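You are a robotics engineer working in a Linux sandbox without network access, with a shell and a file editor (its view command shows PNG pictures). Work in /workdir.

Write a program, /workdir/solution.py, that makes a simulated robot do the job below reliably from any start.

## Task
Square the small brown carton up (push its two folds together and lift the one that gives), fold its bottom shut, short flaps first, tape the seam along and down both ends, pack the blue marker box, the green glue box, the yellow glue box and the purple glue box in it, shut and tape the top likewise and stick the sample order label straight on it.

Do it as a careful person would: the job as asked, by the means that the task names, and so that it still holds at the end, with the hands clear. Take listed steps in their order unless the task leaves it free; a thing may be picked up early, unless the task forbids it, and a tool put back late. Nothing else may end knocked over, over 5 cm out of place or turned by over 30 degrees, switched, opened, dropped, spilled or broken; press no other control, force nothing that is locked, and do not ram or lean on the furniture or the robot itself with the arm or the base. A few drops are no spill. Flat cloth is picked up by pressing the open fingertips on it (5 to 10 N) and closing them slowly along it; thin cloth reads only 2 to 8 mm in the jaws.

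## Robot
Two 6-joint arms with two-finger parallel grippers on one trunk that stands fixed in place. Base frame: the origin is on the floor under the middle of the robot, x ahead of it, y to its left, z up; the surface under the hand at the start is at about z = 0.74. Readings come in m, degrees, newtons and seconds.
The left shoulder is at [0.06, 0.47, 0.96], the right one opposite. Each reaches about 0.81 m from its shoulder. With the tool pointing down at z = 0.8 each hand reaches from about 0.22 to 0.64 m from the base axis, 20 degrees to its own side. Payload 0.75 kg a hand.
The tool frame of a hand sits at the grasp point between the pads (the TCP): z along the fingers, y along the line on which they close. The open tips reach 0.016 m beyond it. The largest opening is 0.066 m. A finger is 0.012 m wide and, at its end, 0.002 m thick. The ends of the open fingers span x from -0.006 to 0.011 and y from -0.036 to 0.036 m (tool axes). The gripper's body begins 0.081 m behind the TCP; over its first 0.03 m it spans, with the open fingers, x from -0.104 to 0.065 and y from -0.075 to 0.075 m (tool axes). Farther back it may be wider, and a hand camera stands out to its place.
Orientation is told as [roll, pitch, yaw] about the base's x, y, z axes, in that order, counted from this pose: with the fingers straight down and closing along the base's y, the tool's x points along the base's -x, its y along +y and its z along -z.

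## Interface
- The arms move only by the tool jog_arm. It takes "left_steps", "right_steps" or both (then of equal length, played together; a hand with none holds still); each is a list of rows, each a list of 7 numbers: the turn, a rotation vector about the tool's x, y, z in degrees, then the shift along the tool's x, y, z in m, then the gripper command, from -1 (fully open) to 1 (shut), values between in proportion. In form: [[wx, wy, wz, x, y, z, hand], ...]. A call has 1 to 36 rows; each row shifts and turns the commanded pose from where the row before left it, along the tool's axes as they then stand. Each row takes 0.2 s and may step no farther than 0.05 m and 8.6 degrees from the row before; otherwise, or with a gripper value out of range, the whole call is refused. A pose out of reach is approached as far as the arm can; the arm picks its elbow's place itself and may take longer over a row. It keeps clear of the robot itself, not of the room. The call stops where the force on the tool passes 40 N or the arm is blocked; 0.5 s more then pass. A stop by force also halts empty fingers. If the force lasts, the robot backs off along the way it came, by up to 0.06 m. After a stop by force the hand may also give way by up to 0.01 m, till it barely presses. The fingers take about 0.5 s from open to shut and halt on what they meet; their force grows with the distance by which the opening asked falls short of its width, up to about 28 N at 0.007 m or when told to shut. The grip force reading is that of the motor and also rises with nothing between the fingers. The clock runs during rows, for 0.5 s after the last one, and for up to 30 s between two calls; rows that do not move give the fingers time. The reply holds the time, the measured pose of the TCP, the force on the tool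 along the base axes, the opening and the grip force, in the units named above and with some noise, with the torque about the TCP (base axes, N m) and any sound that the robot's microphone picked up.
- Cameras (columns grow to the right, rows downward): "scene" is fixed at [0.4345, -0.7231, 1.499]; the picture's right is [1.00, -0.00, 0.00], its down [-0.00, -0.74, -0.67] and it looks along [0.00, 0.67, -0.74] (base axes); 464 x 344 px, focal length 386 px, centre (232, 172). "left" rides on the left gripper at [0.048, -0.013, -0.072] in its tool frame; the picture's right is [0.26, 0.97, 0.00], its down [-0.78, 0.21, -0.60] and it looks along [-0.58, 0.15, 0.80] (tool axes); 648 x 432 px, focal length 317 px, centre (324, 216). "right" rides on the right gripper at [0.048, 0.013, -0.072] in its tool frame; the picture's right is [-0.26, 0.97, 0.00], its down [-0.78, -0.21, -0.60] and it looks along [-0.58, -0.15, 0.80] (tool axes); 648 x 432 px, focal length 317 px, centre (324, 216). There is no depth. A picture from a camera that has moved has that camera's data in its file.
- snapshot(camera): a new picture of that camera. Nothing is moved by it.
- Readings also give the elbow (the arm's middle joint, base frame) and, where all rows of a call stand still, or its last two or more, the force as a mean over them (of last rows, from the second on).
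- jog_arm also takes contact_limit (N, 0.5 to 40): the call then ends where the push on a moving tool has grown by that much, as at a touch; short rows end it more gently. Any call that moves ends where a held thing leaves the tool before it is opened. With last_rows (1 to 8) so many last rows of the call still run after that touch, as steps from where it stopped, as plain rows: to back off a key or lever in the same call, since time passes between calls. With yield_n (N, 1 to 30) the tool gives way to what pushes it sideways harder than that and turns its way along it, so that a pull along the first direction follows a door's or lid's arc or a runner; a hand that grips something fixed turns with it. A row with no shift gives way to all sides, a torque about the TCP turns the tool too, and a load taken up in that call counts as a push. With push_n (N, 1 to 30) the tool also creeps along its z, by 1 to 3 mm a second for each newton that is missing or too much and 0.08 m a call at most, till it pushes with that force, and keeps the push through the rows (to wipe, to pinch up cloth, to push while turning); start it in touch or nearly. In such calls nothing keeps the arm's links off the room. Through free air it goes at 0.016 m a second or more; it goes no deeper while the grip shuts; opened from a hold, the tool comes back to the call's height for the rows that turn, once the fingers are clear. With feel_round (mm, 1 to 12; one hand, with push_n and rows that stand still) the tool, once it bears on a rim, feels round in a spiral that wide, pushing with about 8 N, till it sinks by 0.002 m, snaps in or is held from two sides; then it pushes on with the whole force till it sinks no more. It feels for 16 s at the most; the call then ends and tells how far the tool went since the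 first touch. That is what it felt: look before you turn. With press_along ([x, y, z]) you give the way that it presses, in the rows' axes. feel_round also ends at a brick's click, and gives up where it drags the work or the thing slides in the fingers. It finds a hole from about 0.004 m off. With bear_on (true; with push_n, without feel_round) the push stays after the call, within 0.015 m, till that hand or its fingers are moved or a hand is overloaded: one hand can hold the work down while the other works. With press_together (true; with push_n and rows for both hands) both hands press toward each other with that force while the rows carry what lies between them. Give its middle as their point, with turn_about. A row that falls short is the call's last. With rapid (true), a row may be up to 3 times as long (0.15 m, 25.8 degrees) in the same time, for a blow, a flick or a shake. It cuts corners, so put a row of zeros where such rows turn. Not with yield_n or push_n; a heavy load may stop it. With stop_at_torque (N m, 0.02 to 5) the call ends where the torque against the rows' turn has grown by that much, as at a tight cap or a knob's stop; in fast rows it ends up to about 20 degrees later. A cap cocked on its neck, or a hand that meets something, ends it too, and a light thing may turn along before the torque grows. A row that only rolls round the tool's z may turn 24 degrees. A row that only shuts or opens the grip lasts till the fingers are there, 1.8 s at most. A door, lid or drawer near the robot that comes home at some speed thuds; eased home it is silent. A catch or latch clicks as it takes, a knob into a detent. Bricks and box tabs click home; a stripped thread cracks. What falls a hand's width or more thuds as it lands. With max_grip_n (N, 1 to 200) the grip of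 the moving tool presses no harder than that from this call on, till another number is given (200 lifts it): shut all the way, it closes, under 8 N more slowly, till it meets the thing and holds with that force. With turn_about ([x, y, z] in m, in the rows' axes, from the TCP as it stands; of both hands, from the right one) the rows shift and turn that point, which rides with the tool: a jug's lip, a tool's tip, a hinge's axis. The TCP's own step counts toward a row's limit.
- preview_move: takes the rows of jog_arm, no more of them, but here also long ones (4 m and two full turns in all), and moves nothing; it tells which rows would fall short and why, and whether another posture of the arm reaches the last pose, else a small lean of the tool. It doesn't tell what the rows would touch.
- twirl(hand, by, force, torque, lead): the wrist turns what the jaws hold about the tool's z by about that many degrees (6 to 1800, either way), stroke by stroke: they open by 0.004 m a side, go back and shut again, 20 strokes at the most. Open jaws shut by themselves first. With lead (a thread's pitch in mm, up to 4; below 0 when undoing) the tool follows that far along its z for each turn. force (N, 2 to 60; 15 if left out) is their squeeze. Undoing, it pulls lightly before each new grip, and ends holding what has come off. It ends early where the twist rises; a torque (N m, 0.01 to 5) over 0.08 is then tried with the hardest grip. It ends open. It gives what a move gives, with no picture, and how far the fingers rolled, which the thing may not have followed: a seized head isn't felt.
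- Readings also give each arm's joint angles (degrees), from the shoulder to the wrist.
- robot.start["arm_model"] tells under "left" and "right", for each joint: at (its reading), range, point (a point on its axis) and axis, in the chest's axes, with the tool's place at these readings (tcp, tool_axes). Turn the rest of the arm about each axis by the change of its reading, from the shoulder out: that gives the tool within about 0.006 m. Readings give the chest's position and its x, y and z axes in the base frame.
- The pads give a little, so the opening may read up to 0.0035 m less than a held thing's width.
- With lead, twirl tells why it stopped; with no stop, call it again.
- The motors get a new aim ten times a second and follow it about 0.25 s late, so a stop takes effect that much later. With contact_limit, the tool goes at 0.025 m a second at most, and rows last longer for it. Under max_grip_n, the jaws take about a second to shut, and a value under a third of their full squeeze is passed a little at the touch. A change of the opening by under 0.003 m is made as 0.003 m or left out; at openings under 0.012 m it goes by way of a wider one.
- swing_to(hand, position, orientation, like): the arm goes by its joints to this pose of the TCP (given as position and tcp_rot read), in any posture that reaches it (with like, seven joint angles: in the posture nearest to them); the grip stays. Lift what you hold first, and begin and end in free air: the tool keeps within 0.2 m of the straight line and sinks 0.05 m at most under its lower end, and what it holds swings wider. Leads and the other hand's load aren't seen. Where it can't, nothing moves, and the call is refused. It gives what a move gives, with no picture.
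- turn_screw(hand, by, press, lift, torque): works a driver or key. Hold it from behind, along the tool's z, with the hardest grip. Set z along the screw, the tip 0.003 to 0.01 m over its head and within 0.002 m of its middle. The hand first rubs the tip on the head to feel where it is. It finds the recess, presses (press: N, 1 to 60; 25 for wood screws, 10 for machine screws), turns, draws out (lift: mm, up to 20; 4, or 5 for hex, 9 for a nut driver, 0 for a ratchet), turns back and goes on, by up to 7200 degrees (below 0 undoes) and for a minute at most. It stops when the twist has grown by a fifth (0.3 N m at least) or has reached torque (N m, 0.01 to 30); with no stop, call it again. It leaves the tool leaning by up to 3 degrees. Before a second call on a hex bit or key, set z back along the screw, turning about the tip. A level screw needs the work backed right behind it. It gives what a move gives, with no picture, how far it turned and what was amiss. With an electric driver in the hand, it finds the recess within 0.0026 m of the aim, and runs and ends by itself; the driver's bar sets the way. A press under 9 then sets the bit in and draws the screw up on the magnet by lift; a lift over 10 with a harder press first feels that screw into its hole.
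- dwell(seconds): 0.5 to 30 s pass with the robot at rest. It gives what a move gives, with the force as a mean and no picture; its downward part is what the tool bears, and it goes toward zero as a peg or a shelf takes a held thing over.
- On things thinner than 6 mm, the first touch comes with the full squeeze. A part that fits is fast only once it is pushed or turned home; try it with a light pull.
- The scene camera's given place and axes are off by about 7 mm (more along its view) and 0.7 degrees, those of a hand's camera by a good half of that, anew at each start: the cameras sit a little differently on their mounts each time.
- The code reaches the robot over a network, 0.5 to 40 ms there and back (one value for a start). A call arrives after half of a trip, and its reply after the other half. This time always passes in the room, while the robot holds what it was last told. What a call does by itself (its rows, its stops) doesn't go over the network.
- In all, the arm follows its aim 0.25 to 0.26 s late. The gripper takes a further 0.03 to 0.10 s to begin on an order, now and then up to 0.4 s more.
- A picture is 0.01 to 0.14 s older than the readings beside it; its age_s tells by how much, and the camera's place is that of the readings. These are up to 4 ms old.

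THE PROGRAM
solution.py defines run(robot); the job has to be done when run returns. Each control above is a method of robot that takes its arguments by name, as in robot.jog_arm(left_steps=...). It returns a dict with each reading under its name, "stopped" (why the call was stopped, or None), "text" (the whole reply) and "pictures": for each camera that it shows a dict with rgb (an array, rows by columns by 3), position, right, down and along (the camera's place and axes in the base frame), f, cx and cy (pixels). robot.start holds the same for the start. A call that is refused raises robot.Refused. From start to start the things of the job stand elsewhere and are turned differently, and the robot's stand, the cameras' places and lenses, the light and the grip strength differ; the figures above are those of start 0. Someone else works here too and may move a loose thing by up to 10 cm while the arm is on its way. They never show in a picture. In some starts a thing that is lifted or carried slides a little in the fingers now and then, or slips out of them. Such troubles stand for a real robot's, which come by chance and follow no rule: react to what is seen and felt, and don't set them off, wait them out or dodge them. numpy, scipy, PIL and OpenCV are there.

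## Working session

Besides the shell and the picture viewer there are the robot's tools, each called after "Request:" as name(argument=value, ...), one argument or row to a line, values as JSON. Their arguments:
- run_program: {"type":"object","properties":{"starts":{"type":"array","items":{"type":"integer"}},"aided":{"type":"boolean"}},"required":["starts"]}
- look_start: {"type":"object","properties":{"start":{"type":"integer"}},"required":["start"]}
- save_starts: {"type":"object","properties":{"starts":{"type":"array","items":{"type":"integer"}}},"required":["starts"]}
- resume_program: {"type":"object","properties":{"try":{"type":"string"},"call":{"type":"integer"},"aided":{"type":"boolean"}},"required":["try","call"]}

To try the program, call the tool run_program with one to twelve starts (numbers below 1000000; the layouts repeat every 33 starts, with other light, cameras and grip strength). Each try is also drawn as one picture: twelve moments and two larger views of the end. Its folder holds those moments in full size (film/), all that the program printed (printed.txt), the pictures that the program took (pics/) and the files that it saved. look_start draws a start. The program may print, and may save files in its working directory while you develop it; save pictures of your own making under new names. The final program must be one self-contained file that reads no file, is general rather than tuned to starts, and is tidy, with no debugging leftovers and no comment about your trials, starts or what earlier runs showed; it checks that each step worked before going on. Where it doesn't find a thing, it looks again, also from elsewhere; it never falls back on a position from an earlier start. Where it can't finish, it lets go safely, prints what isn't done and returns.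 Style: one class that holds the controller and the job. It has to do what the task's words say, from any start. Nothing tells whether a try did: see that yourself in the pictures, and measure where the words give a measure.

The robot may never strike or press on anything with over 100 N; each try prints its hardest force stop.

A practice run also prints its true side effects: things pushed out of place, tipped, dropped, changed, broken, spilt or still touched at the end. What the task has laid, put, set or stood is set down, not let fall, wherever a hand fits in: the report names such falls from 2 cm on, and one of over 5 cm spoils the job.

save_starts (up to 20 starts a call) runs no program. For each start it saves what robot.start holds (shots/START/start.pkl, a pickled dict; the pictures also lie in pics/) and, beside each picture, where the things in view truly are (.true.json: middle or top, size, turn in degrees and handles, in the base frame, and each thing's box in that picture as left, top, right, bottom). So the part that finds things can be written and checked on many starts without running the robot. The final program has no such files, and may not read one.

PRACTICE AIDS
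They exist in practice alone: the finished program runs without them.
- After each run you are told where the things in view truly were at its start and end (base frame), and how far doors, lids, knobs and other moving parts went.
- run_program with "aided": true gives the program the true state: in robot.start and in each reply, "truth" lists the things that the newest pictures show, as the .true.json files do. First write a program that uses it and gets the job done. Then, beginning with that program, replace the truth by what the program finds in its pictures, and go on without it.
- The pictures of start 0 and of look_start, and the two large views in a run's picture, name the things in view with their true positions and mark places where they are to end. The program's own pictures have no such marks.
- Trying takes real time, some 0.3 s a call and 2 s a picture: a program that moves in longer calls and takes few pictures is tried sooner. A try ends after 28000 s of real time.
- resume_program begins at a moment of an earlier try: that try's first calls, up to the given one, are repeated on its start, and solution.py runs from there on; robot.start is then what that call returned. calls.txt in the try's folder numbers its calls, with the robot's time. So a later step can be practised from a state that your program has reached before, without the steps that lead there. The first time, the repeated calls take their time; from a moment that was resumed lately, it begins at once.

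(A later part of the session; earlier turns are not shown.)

```bash
cd /workdir && ls && wc -l src/*
```

```text
an1.py
an2.py
an3.py
an4.py
an5.py
an6.py
an7.py
an8.py
an9.py
b.sh
ba.py
crop.py
ctl0.py
dev.py
dry.py
ed.py
ex
film.py
go.sh
kin.py
lib.py
lst.py
mk.py
mont.py
o.sh
old
ov.py
pics
runs
sh.sh
shots
solution.py
src
start0
t_b.py
t_c4.py
t_c5.py
t_c6.py
t_cal.py
t_cal2.py
t_cal3.py
t_col.py
t_design.py
t_f.py
t_l.py
t_r.py
t_s.py
t_v.py
t_w.py
t_x.py
t_y.py
t_z.py
top.py
v
vt.py
   68 src/00_head.py
  167 src/05_math.py
  110 src/06_solid.py
   68 src/07_calibration.py
  153 src/08_vision.py
  183 src/10_motion.py
  123 src/20_plan.py
  130 src/30_see.py
  131 src/40_boxes.py
  224 src/50_carton.py
  103 src/60_tape.py
   52 src/70_label.py
   65 src/80_job.py
    4 src/99_run.py
 1581 total
```

```bash
cd /workdir && cat src/00_head* src/05_math* src/06_solid*
```

```text
"""Square up a carton, tape its bottom, pack four boxes, tape its top and label it."""
from contextlib import suppress
from functools import partial
from itertools import combinations, product
from types import SimpleNamespace

import cv2
import numpy as np
from scipy.optimize import least_squares
from scipy.sparse import csgraph
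from scipy.spatial.transform import Rotation

X, Y, Z = np.eye(3)
HANDS = LEFT, RIGHT = 'left', 'right'
SIDE, OTHER = {LEFT: 1., RIGHT: -1.}, {LEFT: RIGHT, RIGHT: LEFT}
TABLE = .74
TRIES = 5

# The arms. Angles are in degrees, lengths in metres.
SHOULDER = {h: np.array([.06, .47 * SIDE[h], .96]) for h in HANDS}
JOINT_SIGN = {LEFT: np.array([-1., 1, 1, -1, 1, -1]), RIGHT: np.ones(6)}
JOINT_MIN = np.array([-175., -104, 2, -175, -105, -175])
JOINT_MAX = np.array([175., 70, 178, 175, 126, 175])
UPPER_ARM, FOREARM, HAND_LENGTH = np.array([.0595, 0, .3]), .3, .2
TOOL_DOWN = np.diag([-1., 1, -1])
FRICTION = np.array([.19, .98, .40, .16, .20, .20])
SAG = np.array([0, .27, .10, .45, .30, 0])
OPEN, TIP = .066, .016
GIVE = np.array([.29, .15, .13, .7, .45, 3.6])

# Spheres that fill a hand, in the tool's axes: x, y, z, radius, and the jaw that they ride on.
HAND_SPHERES = np.array([(0, jaw * y, z, r, jaw) for jaw in (-1, 1) for y, z, r in (
    (.001, .011, .005), (.004, -.003, .009), (.008, -.022, .015), (.013, -.052, .024))]
    + [(0, y, -.093, .023, 0) for y in (-.058, -.02, .02, .058)]
    + [(.042, y, -.094, .024, 0) for y in (-.012, .012)]
    + [(x, 0, -.125, .033, 0) for x in (-.045, -.083)] + [(0, 0, z, .037, 0) for z in (-.13, -.17, -.21)])
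CUBE = np.array(list(product((-.5, .5), repeat=3)))

# Postures that show the table from many sides, and the spread of each arm's errors.
SURVEY = np.array([[-8., 3, 81, 29, 105, 50], [-35, -27, 154, 85, 57, 115], [-42, -41, 138, 83, 70, 122],
                   [-14, 25, 68, 87, 106, 68], [31, 14, 68, 33, 109, 40], [29, 36, 66, 5, 71, -92],
                   [65, 12, 87, -58, 88, -87], [65, -38, 139, -91, 22, -133], [70, -8, 130, -121, 30, -111],
                   [68, -18, 132, -41, 45, -3], [13, -13, 100, 14, 88, 13]])
SPREAD = np.array([1.5, .7, .7, 4, 2, 3, .003, .003, .003, .4, .4, .01, .004, .004, .004, .4, .4, .4])
REST = np.array([13., -13, 90, 0, 88, 13])

# The things. The carton's length, width and height are those between its creases.
LENGTH, WIDTH, HEIGHT, BOARD = .24, .17, .101, .0035
LONG_FLAP, SHORT_FLAP = .087, .079
BOXES = {'yellow': (.11, .053, .028), 'purple': (.11, .053, .028), 'green': (.102, .042, .042), 'blue': (.14, .04, .04)}
LABEL, FEEDER, FEEDER_TOP = (.114, .076, .0005), (.12, .118, .075), .816
ROLLER = np.array([.1415, -.0505, 0])
EMPTY = SimpleNamespace(points=np.zeros((1, 3)), width=0, mass=0, tip=TIP * Z)

# Where both hands can work all round the carton. For each box: its place and yaw in the carton, its roll and the tool's tilt.
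WORK = np.array([.385, .01, -25])
PACKING = {'yellow': ((.035, -.026, 0), -90, 0, 22), 'purple': ((-.035, -.026, 0), -90, 0, 22),
           'green': ((0, .045, .006), 0, 18, 0), 'blue': ((0, -.004, .036), -90, 0, 22)}

# The figures of the flat carton, and how far the angles of its walls and flaps may be off in each stance.
FLAT = np.array([.45, 0, -90, 2, 0, 0, 0, 0])
LOOSENESS = {'flat': [.01] * 5, 'lying': [10, 3, 3, 3, 3], 'upended': [3, 15, 15, 15, 15], 'upright': [.5, 15, 15, 15, 15]}

# Colours: least and most hue, and least saturation.
COLOURS = {'brown': (15, 44, .2), 'orange': (12, 42, .42), 'yellow': (43, 70, .22), 'green': (120, 180, .17),
           'purple': (250, 330, .14), 'blue': (200, 240, .35), 'table': (180, 225, .13)}
CELL = .005
GRID = np.stack(np.meshgrid(np.arange(.1, 1.05, CELL), np.arange(-.75, .75, CELL), indexing='ij'), -1)


class Trouble(Exception):
    """A step did not work."""


# ---- Geometry


def sin(a):
    return np.sin(np.radians(a))


def cos(a):
    return np.cos(np.radians(a))


def atan(y, x):
    return np.degrees(np.arctan2(y, x))


def wrap(a, period=360.):
    return (a + period / 2) % period - period / 2


def norm(v):
    return np.sqrt(np.sum(np.square(v), axis=-1))


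def unit(v):
    return np.asarray(v, float) / (norm(v)[..., None] + 1e-12)


def spin(axis, a):
    R, i, j = np.zeros(np.shape(a) + (3, 3)), (axis + 1) % 3, (axis + 2) % 3
    R[..., axis, axis], R[..., i, i], R[..., j, i] = 1, cos(a), sin(a)
    R[..., j, j], R[..., i, j] = R[..., i, i], -R[..., j, i]
    return R


rx, ry, rz = (partial(spin, axis) for axis in range(3))


def rot(vector):
    return cv2.Rodrigues(np.radians(vector))[0]


def rotvec(R):
    return np.degrees(cv2.Rodrigues(R)[0].ravel())


def frame(z, x):
    """The axes whose z is given and whose x is as near as can be to the given one."""
    z = unit(z)
    x = unit(np.asarray(x, float) - z * np.dot(x, z))
    return np.column_stack([x, np.cross(z, x), z])


def pose(p=(0, 0, 0), R=np.eye(3)):
    T = np.zeros(R.shape[:-2] + (4, 4))
    T[..., :3, :3], T[..., :3, 3], T[..., 3, 3] = R, p, 1
    return T


def screw(figures):
    """A pose from a shift and a rotation vector."""
    return pose(figures[:3], rot(figures[3:]))


def flat_pose(x, y, yaw, z=TABLE):
    return pose([x, y, z], rz(yaw))


def heading(T):
    return atan(T[1, 0], T[0, 0])


def inverse(T):
    return pose(-T[:3, :3].T @ T[:3, 3], T[:3, :3].T)


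def carry(T, points):
    points = np.asarray(points, float)
    return points @ T[..., :3, :3].swapaxes(-1, -2) + (T[..., None, :3, 3] if points.ndim > 1 else T[..., :3, 3])


def shifted(T, step):
    return pose(T[:3, 3] + step, T[:3, :3])


def turned(T, vector, about):
    R = rot(vector)
    return pose(about - R @ about, R) @ T


def blend(A, B, t):
    return pose(A[:3, 3] + t * (B[:3, 3] - A[:3, 3]), A[:3, :3] @ rot(t * rotvec(A[:3, :3].T @ B[:3, :3])))


def apart(A, B):
    return norm(A[:3, 3] - B[:3, 3]), norm(rotvec(A[:3, :3].T @ B[:3, :3]))


def pointing(way, tilt):
    """The tool's axes when it points down, tilted toward a level direction, with the camera underneath."""
    return frame(way * sin(tilt) - Z * cos(tilt), -way * cos(tilt) - Z * sin(tilt))


def tips(p, R):
    """The tool's pose with the ends of its fingers at a point."""
    return pose(p - R[:, 2] * TIP, R)


def corner(p, R):
    """The tool's pose with the front corners of its fingers at a point."""
    return tips(p + R[:, 0] * .006, R)


# ---- The arms


def arm_model(hand, errors=np.zeros(18)):
    """An arm with errors in the zeros of its joints, in the mount of its shoulder and in that of its camera."""
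    return SimpleNamespace(sign=JOINT_SIGN[hand], zero=errors[:6], lens=screw(errors[12:]),
                           base=shifted(screw(errors[6:12]), SHOULDER[hand]))


def chain(arm, q):
    """The tool's pose, the joints' axes and a point on each of them, for one posture or many."""
    q = np.moveaxis((q + arm.zero) * arm.sign, -1, 0)
    waist = arm.base[:3, :3] @ rz(q[0])
    upper, fore = waist @ ry(q[1]), waist @ ry(q[1] + q[2])
    rolled = fore @ rz(q[3])
    tool = rolled @ ry(q[4]) @ rz(q[5])
    elbow = arm.base[:3, 3] + upper @ UPPER_ARM
    shoulder, wrist = np.broadcast_to(arm.base[:3, 3], elbow.shape), elbow + fore[..., 2] * FOREARM
    axes = np.stack([waist[..., 2], waist[..., 1], waist[..., 1], fore[..., 2], rolled[..., 1], tool[..., 2]], -2)
    return (pose(wrist + tool[..., 2] * HAND_LENGTH, tool), axes * arm.sign[:, None],
            np.stack([shoulder] * 2 + [elbow] + [wrist] * 3, -2))


def forward(arm, q):
    return chain(arm, q)[0]


def postures(arm, T):
    """Both postures, with the elbow up, for one pose of the tool or many. Those out of reach hold NaN."""
    T = inverse(arm.base) @ T
    x, y, z = np.moveaxis(T[..., :3, 3] - T[..., :3, 2] * HAND_LENGTH, -1, 0)
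    upper, offset = norm(UPPER_ARM), atan(UPPER_ARM[0], UPPER_ARM[2])
    c = (x * x + y * y + z * z - upper ** 2 - FOREARM ** 2) / (2 * upper * FOREARM)
    bend = np.degrees(np.arccos(np.where(np.abs(c) < 1, c, np.nan)))
    q1, q3 = atan(y, x), bend + offset
    q2 = atan(np.hypot(x, y), z) - atan(FOREARM * sin(bend), upper + FOREARM * c) - offset
    M = (rz(q1) @ ry(q2 + q3)).swapaxes(-1, -2) @ T[..., :3, :3]
    q = np.stack([q1, q2, q3, atan(M[..., 1, 2], M[..., 0, 2]), atan(norm(M[..., :2, 2]), M[..., 2, 2]),
                  atan(M[..., 2, 1], -M[..., 2, 0])], -1)
    return wrap(np.array([q, q * [1, 1, 1, 1, -1, 1] + [0, 0, 0, 180, 0, 180]]) * arm.sign - arm.zero)


def leeway(q):
    """How many degrees a posture keeps from the joints' ends and from the stretched arm."""
    return np.nan_to_num(np.minimum(np.minimum(q - JOINT_MIN, JOINT_MAX - q).min(-1), (q[..., 2] - 11) / 4), nan=-1)


def nearest_posture(arm, T, q):
    return min((p for p in postures(arm, T) if leeway(p) > 0), key=lambda p: np.abs(p - q).sum(), default=None)


# ---- Solids


def cuboid(T, size, centre=(0, 0, 0)):
    return carry(T, CUBE * size + centre)


def block(low, high):
    return np.where(CUBE < 0, low, high)


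def beads(corners, spacing=.03):
    """Points that fill a cuboid."""
    edges = corners[[4, 2, 1]] - corners[0]
    return corners[0] + np.array(list(product(*(np.linspace(0, 1, int(n) + 2) for n in norm(edges) / spacing)))) @ edges


def distance(points, cuboids):
    """From each point to the nearest of the cuboids."""
    cuboids = np.asarray(cuboids)
    edges = cuboids[:, [4, 2, 1]] - cuboids[:, :1]
    axes, middles = unit(edges), cuboids.mean(1)[:, None]
    out = np.abs(points @ axes.reshape(-1, 3).T - np.sum(axes * middles, -1).ravel()) - norm(edges).ravel() / 2
    return norm(np.maximum(out, 0).reshape(*points.shape[:-1], -1, 3)).min(-1)


def spheres(arm, q, gap=OPEN, held=np.zeros((0, 3))):
    """Centres and radii of spheres that fill what the hand holds, the hand and, as the last eight, the arm."""
    T, _, origins = chain(arm, q)
    shoulder, elbow, wrist = (origins[..., k, None, :] for k in (1, 2, 3))
    share = np.array([[.0], [.25], [.5], [.72]])
    own = np.vstack([held, HAND_SPHERES[:, :3] + HAND_SPHERES[:, 4:] * gap / 2 * Y])
    return (np.concatenate([carry(T, own), shoulder + share * (elbow - shoulder), elbow + share * (wrist - elbow)], -2),
            np.r_[np.zeros(len(held)), HAND_SPHERES[:, 3], [.045] * 4, [.035] * 4])


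def between(a, b):
    """The least distance between two sets of spheres."""
    squares = norm(a[0])[..., None] ** 2 + norm(b[0])[..., None, :] ** 2 - 2 * a[0] @ b[0].swapaxes(-1, -2)
    return (np.sqrt(np.abs(squares)) - a[1][:, None] - b[1]).min((-1, -2))


def disc(T, radius, thickness, centre):
    return [cuboid(T @ pose(centre, rz(a)), (2 * radius, 2 * radius * np.tan(np.pi / 16), thickness))
            for a in np.arange(0, 180, 22.5)]


# ---- The shapes of the things: for each colour, the corners of some cuboids. Their figures begin with x, y and yaw.


def resting(name, figures):
    return flat_pose(*figures, {'gun': TABLE + .029, 'label': FEEDER_TOP}.get(name, TABLE))


def posed_shape(name, T):
    if name == 'gun':
        leader = [cuboid(T @ pose((.109, -.012, 0), rz(-60)), (.1, .002, .048)), cuboid(T, (.02, .02, .048), ROLLER)]
        return {'orange': disc(T, .0545, .048, (.039, .0075, 0)) + leader,
                'blue': [cuboid(T, (.118, .024, .03), (-.094, -.017, 0))] + disc(T, .037, .001, (.039, .0075, .025))}
    if name == 'label':
        return {'white': [cuboid(T, LABEL)]}
    return {name: [cuboid(T, BOXES[name], BOXES[name][2] / 2 * Z)]}


def resting_shape(name, figures):
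    return posed_shape(name, resting(name, figures))


def gun_grasp(slant):
    return pose([-.055, -.017, -.003], pointing(-X, -slant))


def gun_solids(T):
    return [cuboid(T, (.13, .024, .03), (-.088, -.017, 0)), cuboid(T, (.104, .104, .058), (.039, .0075, 0)),
            cuboid(T @ pose((.117, -.035, 0), rz(-15)), (.074, .04, .058))]


def leaflet_solids(points):
    """The leaflet leans back by 35 degrees behind the work. It is placed by the points that were seen on it."""
    x, y, z = points[(np.abs(points - (.8, 0, .91)) < (.25, .6, .08)).all(1)].T
    if len(x) < 20:
        return [block([.62, -.4, 0], [2, .4, 1.02])]
    foot = x - (z - TABLE) * sin(35) / cos(35)
    line = least_squares(lambda c: c[0] + c[1] * y - foot, [np.median(foot), 0], loss='cauchy', f_scale=.005)
    middle = np.percentile(y[np.abs(line.fun) <= np.median(np.abs(line.fun))], [1, 99]).mean()
    return [cuboid(flat_pose(line.x @ [1, middle], middle, -atan(line.x[1], 1)) @ pose(R=ry(35)), (.03, .5, .34), (.01, 0, .17))]


def carton_pose(stance, figures):
    """The middle of the carton's tube, with x along its length and z toward the end that is to be shut."""
    x, y, yaw, shear = figures[:4]
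    if stance in ('flat', 'lying'):
        return flat_pose(x, y, yaw, TABLE + BOARD + WIDTH / 2 * sin(shear) + .003 * cos(shear) ** 2) @ pose(R=rx(90))
    return flat_pose(x, y, yaw, TABLE + HEIGHT / 2 + (LONG_FLAP if stance == 'upended' else BOARD / 2))


def carton_shape(stance, figures):
    """After the angle between its walls come those of the flaps at -y, +x, +y and -x, counted inward."""
    T, side = carton_pose(stance, figures), WIDTH * rz(figures[3]) @ X
    corners, parts = [a * LENGTH * X + b * side for a, b in ((-.5, -.5), (.5, -.5), (.5, .5), (-.5, .5))], []
    for k, angle in enumerate(figures[4:]):
        a, b = corners[k], corners[(k + 1) % 4]
        wall = T @ pose((a + b) / 2, frame(Z, b - a))
        flap, hinge = (SHORT_FLAP, HEIGHT / 2 - BOARD) if k % 2 else (LONG_FLAP, HEIGHT / 2)
        below = 0 if stance == 'upright' else flap + hinge - HEIGHT / 2
        parts += [cuboid(wall, (norm(b - a) + BOARD, BOARD, HEIGHT + below), (0, -BOARD / 2, -below / 2)),
                  cuboid(wall @ pose((0, -BOARD / 2, hinge), rx(-angle)), (norm(b - a) - BOARD, BOARD, flap), flap / 2 * Z)]
    return {'brown': parts + [cuboid(T, (LENGTH, WIDTH, BOARD), -HEIGHT / 2 * Z)] * (stance == 'upright')}
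```

```bash
cd /workdir && cat src/07* src/08* src/10*
```

```text
# ---- Calibration


def features(view):
    grey = cv2.cvtColor(view.rgb, cv2.COLOR_RGB2GRAY)
    points, keys = cv2.SIFT_create(1500, contrastThreshold=.015, enable_precise_upscale=True).detectAndCompute(grey, None)
    if len(points) < 12:
        return np.ones((2, 3)), np.zeros((2, 128))
    rays = np.c_[(np.array([p.pt for p in points]) - view.centre) / view.f, np.ones(len(points))]
    return rays, np.sqrt(keys / keys.sum(1, keepdims=True))


def shared_points(views):
    """Pairs of views, and the rays along which both see the same point."""
    found, pairs, rays = [features(view) for view in views], [], []
    for i, j in combinations(range(len(views)), 2):
        (a, b), (A, B) = (found[i][0], found[j][0]), (views[i].pose, views[j].pose)
        alike = found[i][1] @ found[j][1].T
        best, (second, top) = alike.argmax(1), np.partition(alike, -2)[:, -2:].T
        skew = np.cross(unit(a @ A[:3, :3].T), unit(b[best] @ B[:3, :3].T)) @ unit(A[:3, 3] - B[:3, 3])
        k = np.flatnonzero((alike.argmax(0)[best] == np.arange(len(a))) & (1 - top < .6 * (1 - second))
                           & (np.abs(skew) < .2) & (norm(a - b[best]) > .02))
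        if len(k) >= 12:
            good = cv2.findEssentialMat(a[k, :2], b[best[k], :2], np.eye(3), cv2.USAC_ACCURATE, .999, .003)[1]
            if good is not None and good.sum() >= 10:
                k = k[good.ravel() > 0][:200]
                pairs += [(i, j)] * len(k)
                rays += list(unit(np.stack([a[k], b[best[k]]], 1)))
    return np.array(pairs), np.array(rays)


def camera_pose(view, arm):
    return forward(arm, view.q) @ view.mount @ arm.lens


def calibration(views, pairs, rays):
    """Models of both arms under which the views agree with each other, or None."""
    def arms(x):
        return {h: arm_model(h, errors) for h, errors in zip(HANDS, x.reshape(2, -1) * SPREAD)}

    def misses(x):
        arm = arms(x)
        T = np.array([camera_pose(view, arm[view.hand]) for view in views])[pairs]
        d = np.einsum('nkij,nkj->nki', T[..., :3, :3], rays)
        normals = np.cross(unit(T[:, :1, :3, 3] - T[:, 1:, :3, 3]), d)
        return views[0].f * np.sum(normals[:, 0] * d[:, 1], 1) / norm(normals.reshape(-1, 6))

    if len(pairs) < 500:
        return None
    x, prior = np.zeros(2 * len(SPREAD)), np.eye(2 * len(SPREAD))
    for scale in np.r_[np.geomspace(30, .5, 12), [.5] * 4]:
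        miss = misses(x)
        weight = .5 / np.hypot(scale, miss)
        J = np.array([misses(x + e) - misses(x - e) for e in prior / 1000]).T * 500 * weight[:, None]
        x = x - np.linalg.solve(J.T @ J + prior, J.T @ (miss * weight) + x)
    return arms(x) if np.median(np.abs(miss)) < .6 else None


def triangulated(views, pairs, rays):
    """The points in the room that pairs of views agree on."""
    T = np.array([view.pose for view in views])[pairs]
    d, eyes = np.einsum('nkij,nkj->nki', T[..., :3, :3], rays), T[..., :3, 3]
    across = np.eye(3) - d[..., None] * d[..., None, :]
    points = np.einsum('nij,nkjl,nkl->ni', np.linalg.pinv(across.sum(1)), across, eyes)
    miss = norm(np.einsum('nkij,nkj->nki', across, points[:, None] - eyes)).sum(1)
    return points[(miss < .002) & (norm(np.cross(d[:, 0], d[:, 1])) > .25)]


# ---- Finding shapes in pictures


def white_balance(views):
    pixels = np.vstack([view.rgb[::4, ::4].reshape(-1, 3) for view in views]).astype(float)
    pale = pixels[(pixels.min(1) > 130) & (pixels.max(1) < 245) & (pixels.min(1) > .8 * pixels.max(1))]
    return np.median(pale / pale.mean(1, keepdims=True), axis=0) if len(pale) > 100 else np.ones(3)


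def odds(view, colour):
    """A map that is 1 where the picture has the colour, -1 where it has another and 0 where it is grey."""
    def over(value, least, width):
        return np.clip((value - least) / width + .5, 0, 1)

    if colour not in view.odds:
        rgb = cv2.GaussianBlur((view.rgb / 255 / view.white).astype(np.float32), (0, 0), .6)
        hue, saturation, value = cv2.split(cv2.cvtColor(rgb, cv2.COLOR_RGB2HSV))
        saturation = saturation * value / (value + .03)
        if colour == 'white':
            view.odds[colour] = 2 * over(-saturation, -.14, .06) * over(value, .55, .2) - 1
        else:
            low, high, least = COLOURS[colour]
            has = over(hue, low, 5) * over(-hue, -high, 5) * over(saturation, least, .1)
            if colour == 'blue':
                has = has * over(saturation * (hue - 180) / 60, .245, .06)
            known = np.maximum(over(saturation, .14, .06), over(value, .65, .1) * (colour == 'brown'))
            view.odds[colour] = has - (1 - has) * known
    return view.odds[colour]


def project(view, points):
    """Column, row and depth."""
    p = carry(inverse(view.pose), points)
    depth = np.maximum(p[..., 2:], .015)
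    return np.concatenate([p[..., :2] / depth * view.f + view.centre, depth], -1)


def sample(image, pixels):
    return cv2.remap(image, pixels[..., :2].astype(np.float32), None, cv2.INTER_LINEAR)


def level(z):
    return np.dstack([GRID, np.full(GRID.shape[:2], z)])


def overhead(views, colour, z):
    """The odds of a colour on a level plane, as the views that look down on it have them."""
    points, total, weight = level(z), 0., .3
    for view in views:
        seen = sample(odds(view, colour), project(view, points)) * np.clip(unit(view.pose[:3, 3] - points)[..., 2], 0, 1) ** 3
        total, weight = total + seen, weight + np.abs(seen)
    return total / weight


def search(views, shape, figures, yaws, allowed):
    """The most likely figures of a shape that may be anywhere on the allowed part of the grid."""
    def score(yaw):
        total = 0
        for colour, parts in shape(np.r_[0, 0, yaw, figures[3:]]).items():
            size = int(np.abs(np.array(parts)[..., :2]).max() / CELL) + 5
            inside = np.zeros((2 * size + 1,) * 2, np.uint8)
            for corners in [np.vstack(parts)] if colour == 'brown' else parts:
                cv2.fillConvexPoly(inside, cv2.convexHull(np.int32(corners[:, 1::-1] / CELL + size + .5)), 1)
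            rim = cv2.dilate(inside, np.ones((7, 7))) - inside
            total = total + cv2.filter2D(maps[colour], -1, inside / inside.sum() - rim / rim.sum())
        return np.where(allowed, total, -9)

    maps = {colour: overhead(views, colour, np.mean(parts, axis=(0, 1))[2]) for colour, parts in shape(figures).items()}
    scores = np.array([score(yaw) for yaw in yaws])
    k, i, j = np.unravel_index(scores.argmax(), scores.shape)
    return np.r_[GRID[i, j], yaws[k], figures[3:]]


def outline(pixels, size):
    """Points on the outline of projected cuboids, as weights on their corners, and its outward normals there."""
    flat, mask, pieces = pixels.reshape(-1, 3)[:, :2], np.zeros(size, np.uint8), []
    for k, corners in enumerate(np.clip(pixels[..., :2], -3e4, 3e4)):
        a = cv2.convexHull(corners.astype(np.float32), returnPoints=False).ravel()
        cv2.fillConvexPoly(mask, np.int32(corners[a] * 16), 255, shift=4)
        pieces.append(np.c_[a, np.roll(a, -1)] + 8 * k)
    a, b = np.vstack(pieces).T
    counts = np.minimum(norm(flat[b] - flat[a]) / 5 + .7, 200).astype(int)
    share = (np.arange(counts.sum()) - np.repeat(np.cumsum(counts) - counts, counts) + .5) / np.repeat(counts, counts)
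    a, b = np.repeat(a, counts), np.repeat(b, counts)
    weights = np.eye(len(flat))[a] * (1 - share[:, None]) + np.eye(len(flat))[b] * share[:, None]
    points, normals = weights @ flat, unit(flat[b] - flat[a])[:, ::-1] * [1, -1]
    keep = ((points > 3) & (points < np.array(size[::-1]) - 4)).all(1)
    keep[keep] = mask[tuple(np.int32(points[keep] + 2 * normals[keep] + .5).T[::-1])] == 0
    return weights[keep], normals[keep]


def fit(views, shape, figures, spread, reach=.03):
    """Figures under which a shape's outline lies on the edges of its colours, the share of it that does, and how much."""
    prior, figures, steps = figures, np.array(figures, float), np.arange(-13, 14)
    for reach in np.r_[np.geomspace(reach, .005, 7), .005, .005]:
        shapes = [shape(figures + e) for e in np.vstack([0 * figures, np.diag(spread) / 100])]
        H, g = np.eye(len(figures)), (prior - figures) / spread
        right = wrong = 0
        for view, colour in product(views, shapes[0]):
            pixels = project(view, np.array([s[colour] for s in shapes]))
            weights, normals = outline(pixels[0], view.rgb.shape[:2])
            if not len(weights):
                continue
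            pixels = weights @ pixels.reshape(len(shapes), -1, 3)
            points, scale = pixels[0, :, :2], 1 / (weights @ (view.f / project(view, np.vstack(shapes[0][colour]))[:, 2]))
            pitch = np.maximum(1, reach / scale / 10)
            profile = sample(odds(view, colour), points[:, None] + (pitch[:, None] * steps)[..., None] * normals[:, None])
            windows = np.lib.stride_tricks.sliding_window_view(profile, 7, axis=1)
            inner, outer = windows[..., :3].mean(-1), -windows[..., 4:].mean(-1)
            best = np.arange(len(points)), (np.minimum(np.minimum(inner, outer), .8) - .02 * np.abs(steps[3:-3])).argmax(1)
            miss = (steps[3:-3][best[1]] + windows[best][:, 2:5].sum(1) / 2) * pitch * scale
            edge, noise = np.minimum(inner, outer)[best] > .4, .0007 + scale
            weight = edge / (noise ** 2 + reach ** 2 / 16 + miss ** 2) / 6
            J = np.sum((pixels[1:, :, :2] - points) * normals, -1) * scale * 100
            H, g = H + J * weight @ J.T, g + J @ (weight * miss)
            on = edge & (np.abs(miss) < .001 + 1.5 * noise)
            right, wrong = right + on.sum(), wrong + np.sum(~on & ((inner[:, 8] < -.5) | (outer[:, 12] < -.5)))
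        figures = figures + np.linalg.solve(H, g) * spread
    return SimpleNamespace(figures=figures, share=right / (right + wrong + 1), count=right, wrong=wrong,
                           doubt=np.sqrt(np.diag(np.linalg.inv(H))) * spread)


def levelling(views, things):
    """The small motion of the whole picture of the room that puts things, given as shape and figures, on the table."""
    def raised(shape, f):
        return {colour: np.array(parts) + f[3] * Z for colour, parts in shape(f[:3]).items()}

    fits = [fit(views, partial(raised, shape), np.r_[figures, 0], np.array([.05, .05, 20, .01]), .015) for shape, figures in things]
    x, y, _, z = np.array([f.figures for f in fits]).T
    doubt = np.array([.0008 + f.doubt[3] for f in fits])
    height, along, across = np.linalg.lstsq(np.vstack([np.c_[np.ones(len(x)), x - .45, y] / doubt[:, None], np.diag([0, 200, 100])]),
                                            np.r_[z / doubt, 0, 0, 0], rcond=None)[0]
    return turned(pose(-height * Z), np.degrees([-across, along, 0]), np.array([.45, 0, TABLE]))


def correction(view, shapes):
    """The small motion of a camera that brings known shapes into their places in its picture."""
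    def moved(f):
        T = view.pose @ inverse(screw(f)) @ inverse(view.pose)
        return {colour: carry(T, parts) for shape in shapes for colour, parts in shape.items()}

    return screw(fit([view], moved, np.zeros(6), np.array([.007, .007, .012, .7, .7, .7]), .025).figures)


def table_top(views):
    """A block over that part of the table which holds the things."""
    seen = overhead(views, 'table', TABLE) > .2
    x, y = GRID[:, 0, 0], GRID[0, :, 1]
    near = x[np.argmax(seen[:, np.abs(y + .02) < .57].mean(1) > .2)]
    across = y[seen[(x > near) & (x < .7)].mean(0) > .25]
    return block([near, across.min(initial=-.5), 0], [.8, across.max(initial=.4), 1])


class Packer:
    """The controller and the job."""

    def __init__(self, robot):
        self.robot = robot
        self.reply = robot.start
        self.heard = ''
        self.tries = 0
        self.random = np.random.default_rng(0)

        # The arms: their models, what they were told, and what they hold and push.
        self.nominal = {h: arm_model(h) for h in HANDS}
        self.arm = dict(self.nominal)
        self.aim = {h: self.read(h) for h in HANDS}
        self.adrift = {h: True for h in HANDS}
        self.goal = {h: self.joints(h) for h in HANDS}
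        self.lead = {h: np.zeros(6) for h in HANDS}
        self.trim = {h: np.zeros(6) for h in HANDS}
        self.gap = {h: OPEN for h in HANDS}
        self.push = {h: np.zeros(3) for h in HANDS}
        self.held = {h: None for h in HANDS}

        # Planning: whether the motions are only thought through, the wrists' postures and what may be touched.
        self.rehearsal = False
        self.flip = {}
        self.touching = ()

        # The room: the figures of the things, and the cuboids that fill them and the furniture.
        self.white, self.mount, self.lens = {}, {}, pose()
        self.stance = 'flat'
        self.place = {}
        self.world = {'table': [block([-1, -2, 0], [2, 2, TABLE])], 'stand': [block([-1, -.65, 0], [.182, .65, .838])],
                      'leaflet': leaflet_solids(np.zeros((0, 3)))}
        self.table = None
        self.zones = []
        self.home = {}
        self.doubtful = set()

    # ---- Readings and motion

    def call(self, name, **arguments):
        if self.rehearsal:
            return None
        reply = getattr(self.robot, name)(**arguments)
        self.heard += ''.join(line for line in reply['text'].splitlines() if line.startswith('heard'))
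        if 'left_position' in reply:
            self.reply = reply
        return reply

    def expect(self, good, trouble):
        if not (good or self.rehearsal):
            raise Trouble(trouble)

    def read(self, hand):
        R = Rotation.from_euler('xyz', self.reply[hand + '_tcp_rot'], degrees=True).as_matrix() @ TOOL_DOWN
        return pose(self.reply[hand + '_position'], R)

    def joints(self, hand):
        return np.delete(self.reply[hand + '_joint angles'], 2)

    def target(self, hand):
        return forward(self.arm[hand], self.goal[hand])

    def tool(self, hand):
        """Where the tool truly is."""
        if self.rehearsal:
            return self.target(hand)
        q = self.joints(hand)
        return forward(self.arm[hand], q) @ inverse(forward(self.nominal[hand], q)) @ self.read(hand)

    def opening(self, hand):
        return self.reply[hand + '_finger_gap']

    def command(self, hand):
        """The pose to ask for so that the arm gets to its goal despite friction, sag and load, and pushes as it should."""
        T, axes, origins = chain(self.arm[hand], self.goal[hand])
        held = self.held[hand] or EMPTY
        own, load, pushing = (np.sum(axes * np.cross(point - origins, force), axis=1) for point, force in (
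            (origins[3] + .08 * T[:3, 2], 9.81 * Z), (carry(T, held.points.mean(0)), 9.81 * held.mass * Z),
            (carry(T, held.tip), self.push[hand])))
        q = self.goal[hand] + FRICTION * self.lead[hand] + self.trim[hand]
        return forward(self.nominal[hand], np.clip(q + SAG * own + GIVE * (load + pushing), JOINT_MIN + .1, JOINT_MAX - .1))

    def play(self, paths, hold=1, gaps=None, pushes=None, **options):
        """Follow lists of joint angles, one for each row, while the openings and the pushes go over to new ones."""
        if self.rehearsal:
            return self.imagine(paths, gaps or {})
        count = max(len(p) for p in paths.values()) + hold
        gaps = {h: (self.gap[h], (gaps or {}).get(h, self.gap[h])) for h in paths}
        pushes = {h: (self.push[h], (pushes or {}).get(h, self.push[h])) for h in paths}
        for first in range(0, count, 36):
            steps = {}
            for hand, path in paths.items():
                rows = steps[hand + '_steps'] = []
                for k in range(first, min(first + 36, count)):
                    q = path[min(k, len(path) - 1)]
                    step, self.goal[hand] = q - self.goal[hand], q
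                    share = min(1, (k + 1) / len(path))
                    self.gap[hand], self.push[hand] = (a + share * (b - a) for a, b in (gaps[hand], pushes[hand]))
                    self.lead[hand] = np.clip(self.lead[hand] + step / .06, -1, 1)
                    self.trim[hand] = self.trim[hand] * np.exp(-np.abs(step).max() / 15)
                    aim = self.command(hand)
                    far, turn = apart(self.aim[hand], aim)
                    aim = blend(self.aim[hand], aim, 1 / max(1, far / .0495, turn / 8.5))
                    row, self.aim[hand] = inverse(self.aim[hand]) @ aim, aim
                    shut = float(np.clip(1 - 2 * self.gap[hand] / OPEN, -1, 1))
                    rows.append([*rotvec(row[:3, :3]).tolist(), *row[:3, 3].tolist(), shut])
            stopped = self.call('jog_arm', **steps, **options)['stopped']
            if stopped:
                for hand in paths:
                    self.adopt(hand)
                raise Trouble(stopped)
        return None

    def adopt(self, hand):
        """After a stop, go on from where the arm has got to."""
        self.goal[hand], self.lead[hand], self.trim[hand] = self.joints(hand), np.zeros(6), np.zeros(6)
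        self.push[hand], self.adrift[hand] = np.zeros(3), True
        self.aim[hand] = self.command(hand)

    def move(self, *marks, speed=.12, turn=30., **options):
        """Take the tools along straight lines through marks, each of which has a pose for one hand or both."""
        poses = {h: [self.target(h)] for h in HANDS if any(h in mark for mark in marks)}
        for mark in marks:
            legs = {h: (way[-1], mark.get(h, way[-1])) for h, way in poses.items()}
            seconds = max(max(far / speed, angle / turn) for far, angle in (apart(*leg) for leg in legs.values()))
            rows = int(seconds / .2 - 1e-6) + 1
            for hand, way in poses.items():
                way += [blend(*legs[hand], (k + 1) / rows) for k in range(rows)]
        paths = {}
        for hand, way in poses.items():
            path = min(postures(self.arm[hand], np.array(way)), key=lambda q: np.abs(q[0] - self.goal[hand]).sum())
            if leeway(path[1:]).min() < 0 or np.abs(np.diff(path, axis=0)).max() > 30:
                raise Trouble(f'the {hand} arm cannot follow its way')
            paths[hand] = path[1:]
        self.play(paths, **options)

    def shift(self, steps, **options):
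        self.move({h: shifted(self.target(h), step) for h, step in steps.items()}, **options)

    def sweep(self, ways):
        """Take the arms through lists of joint angles."""
        paths = {}
        for hand, way in ways.items():
            paths[hand], start = [], self.goal[hand]
            for end in way:
                marks = forward(self.arm[hand], np.linspace(start, end, 9))
                far, angle = np.max([apart(a, b) for a, b in zip(marks, marks[1:])], axis=0) * 8
                rows = int(max(far / .04, angle / 7.5, np.abs(end - start).max() / 9) * (1.5 if self.held[hand] else 1)) + 1
                paths[hand] += list(np.linspace(start, end, rows + 1)[1:])
                start = end
        self.play(paths)

    def settle(self, *hands, tolerance=.0015):
        """In free air, take out what is left between the goal and the arm."""
        for _ in range(3):
            off = [h for h in hands if apart(self.tool(h), self.target(h))[0] > tolerance]
            if not off:
                return
            for hand in off:
                q = nearest_posture(self.arm[hand], self.tool(hand), self.goal[hand])
                error = self.goal[hand] - (self.joints(hand) if q is None or abs(q[4]) < 15 else q)
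                wrong = np.abs(error) > tolerance * np.array([45, 45, 60, 100, 100, 200])
                behind = np.sign(error) == np.sign(self.lead[hand])
                self.trim[hand] = self.trim[hand] + wrong * error * np.where(behind, 1, .5)
                self.lead[hand] = np.where(wrong, np.sign(error), self.lead[hand])
            self.play({h: [self.goal[h]] for h in off})

    def anchor(self, hand):
        """In free air, make the robot's commanded pose known again."""
        aim = self.command(hand)
        angles = Rotation.from_matrix(aim[:3, :3] @ TOOL_DOWN).as_euler('xyz', degrees=True)
        like = np.insert(self.goal[hand], 2, 0)
        self.call('swing_to', hand=hand, position=aim[:3, 3].tolist(), orientation=angles.tolist(), like=like.tolist())
        self.aim[hand], self.adrift[hand] = aim, False

    def grip(self, gaps, force=200):
        self.play({h: [self.goal[h]] for h in gaps}, hold=5, gaps=gaps, **{'max_grip_n': force} if force else {})

    def press(self, pushes):
        self.play({h: [self.goal[h]] * 4 for h in pushes}, pushes=pushes)
```

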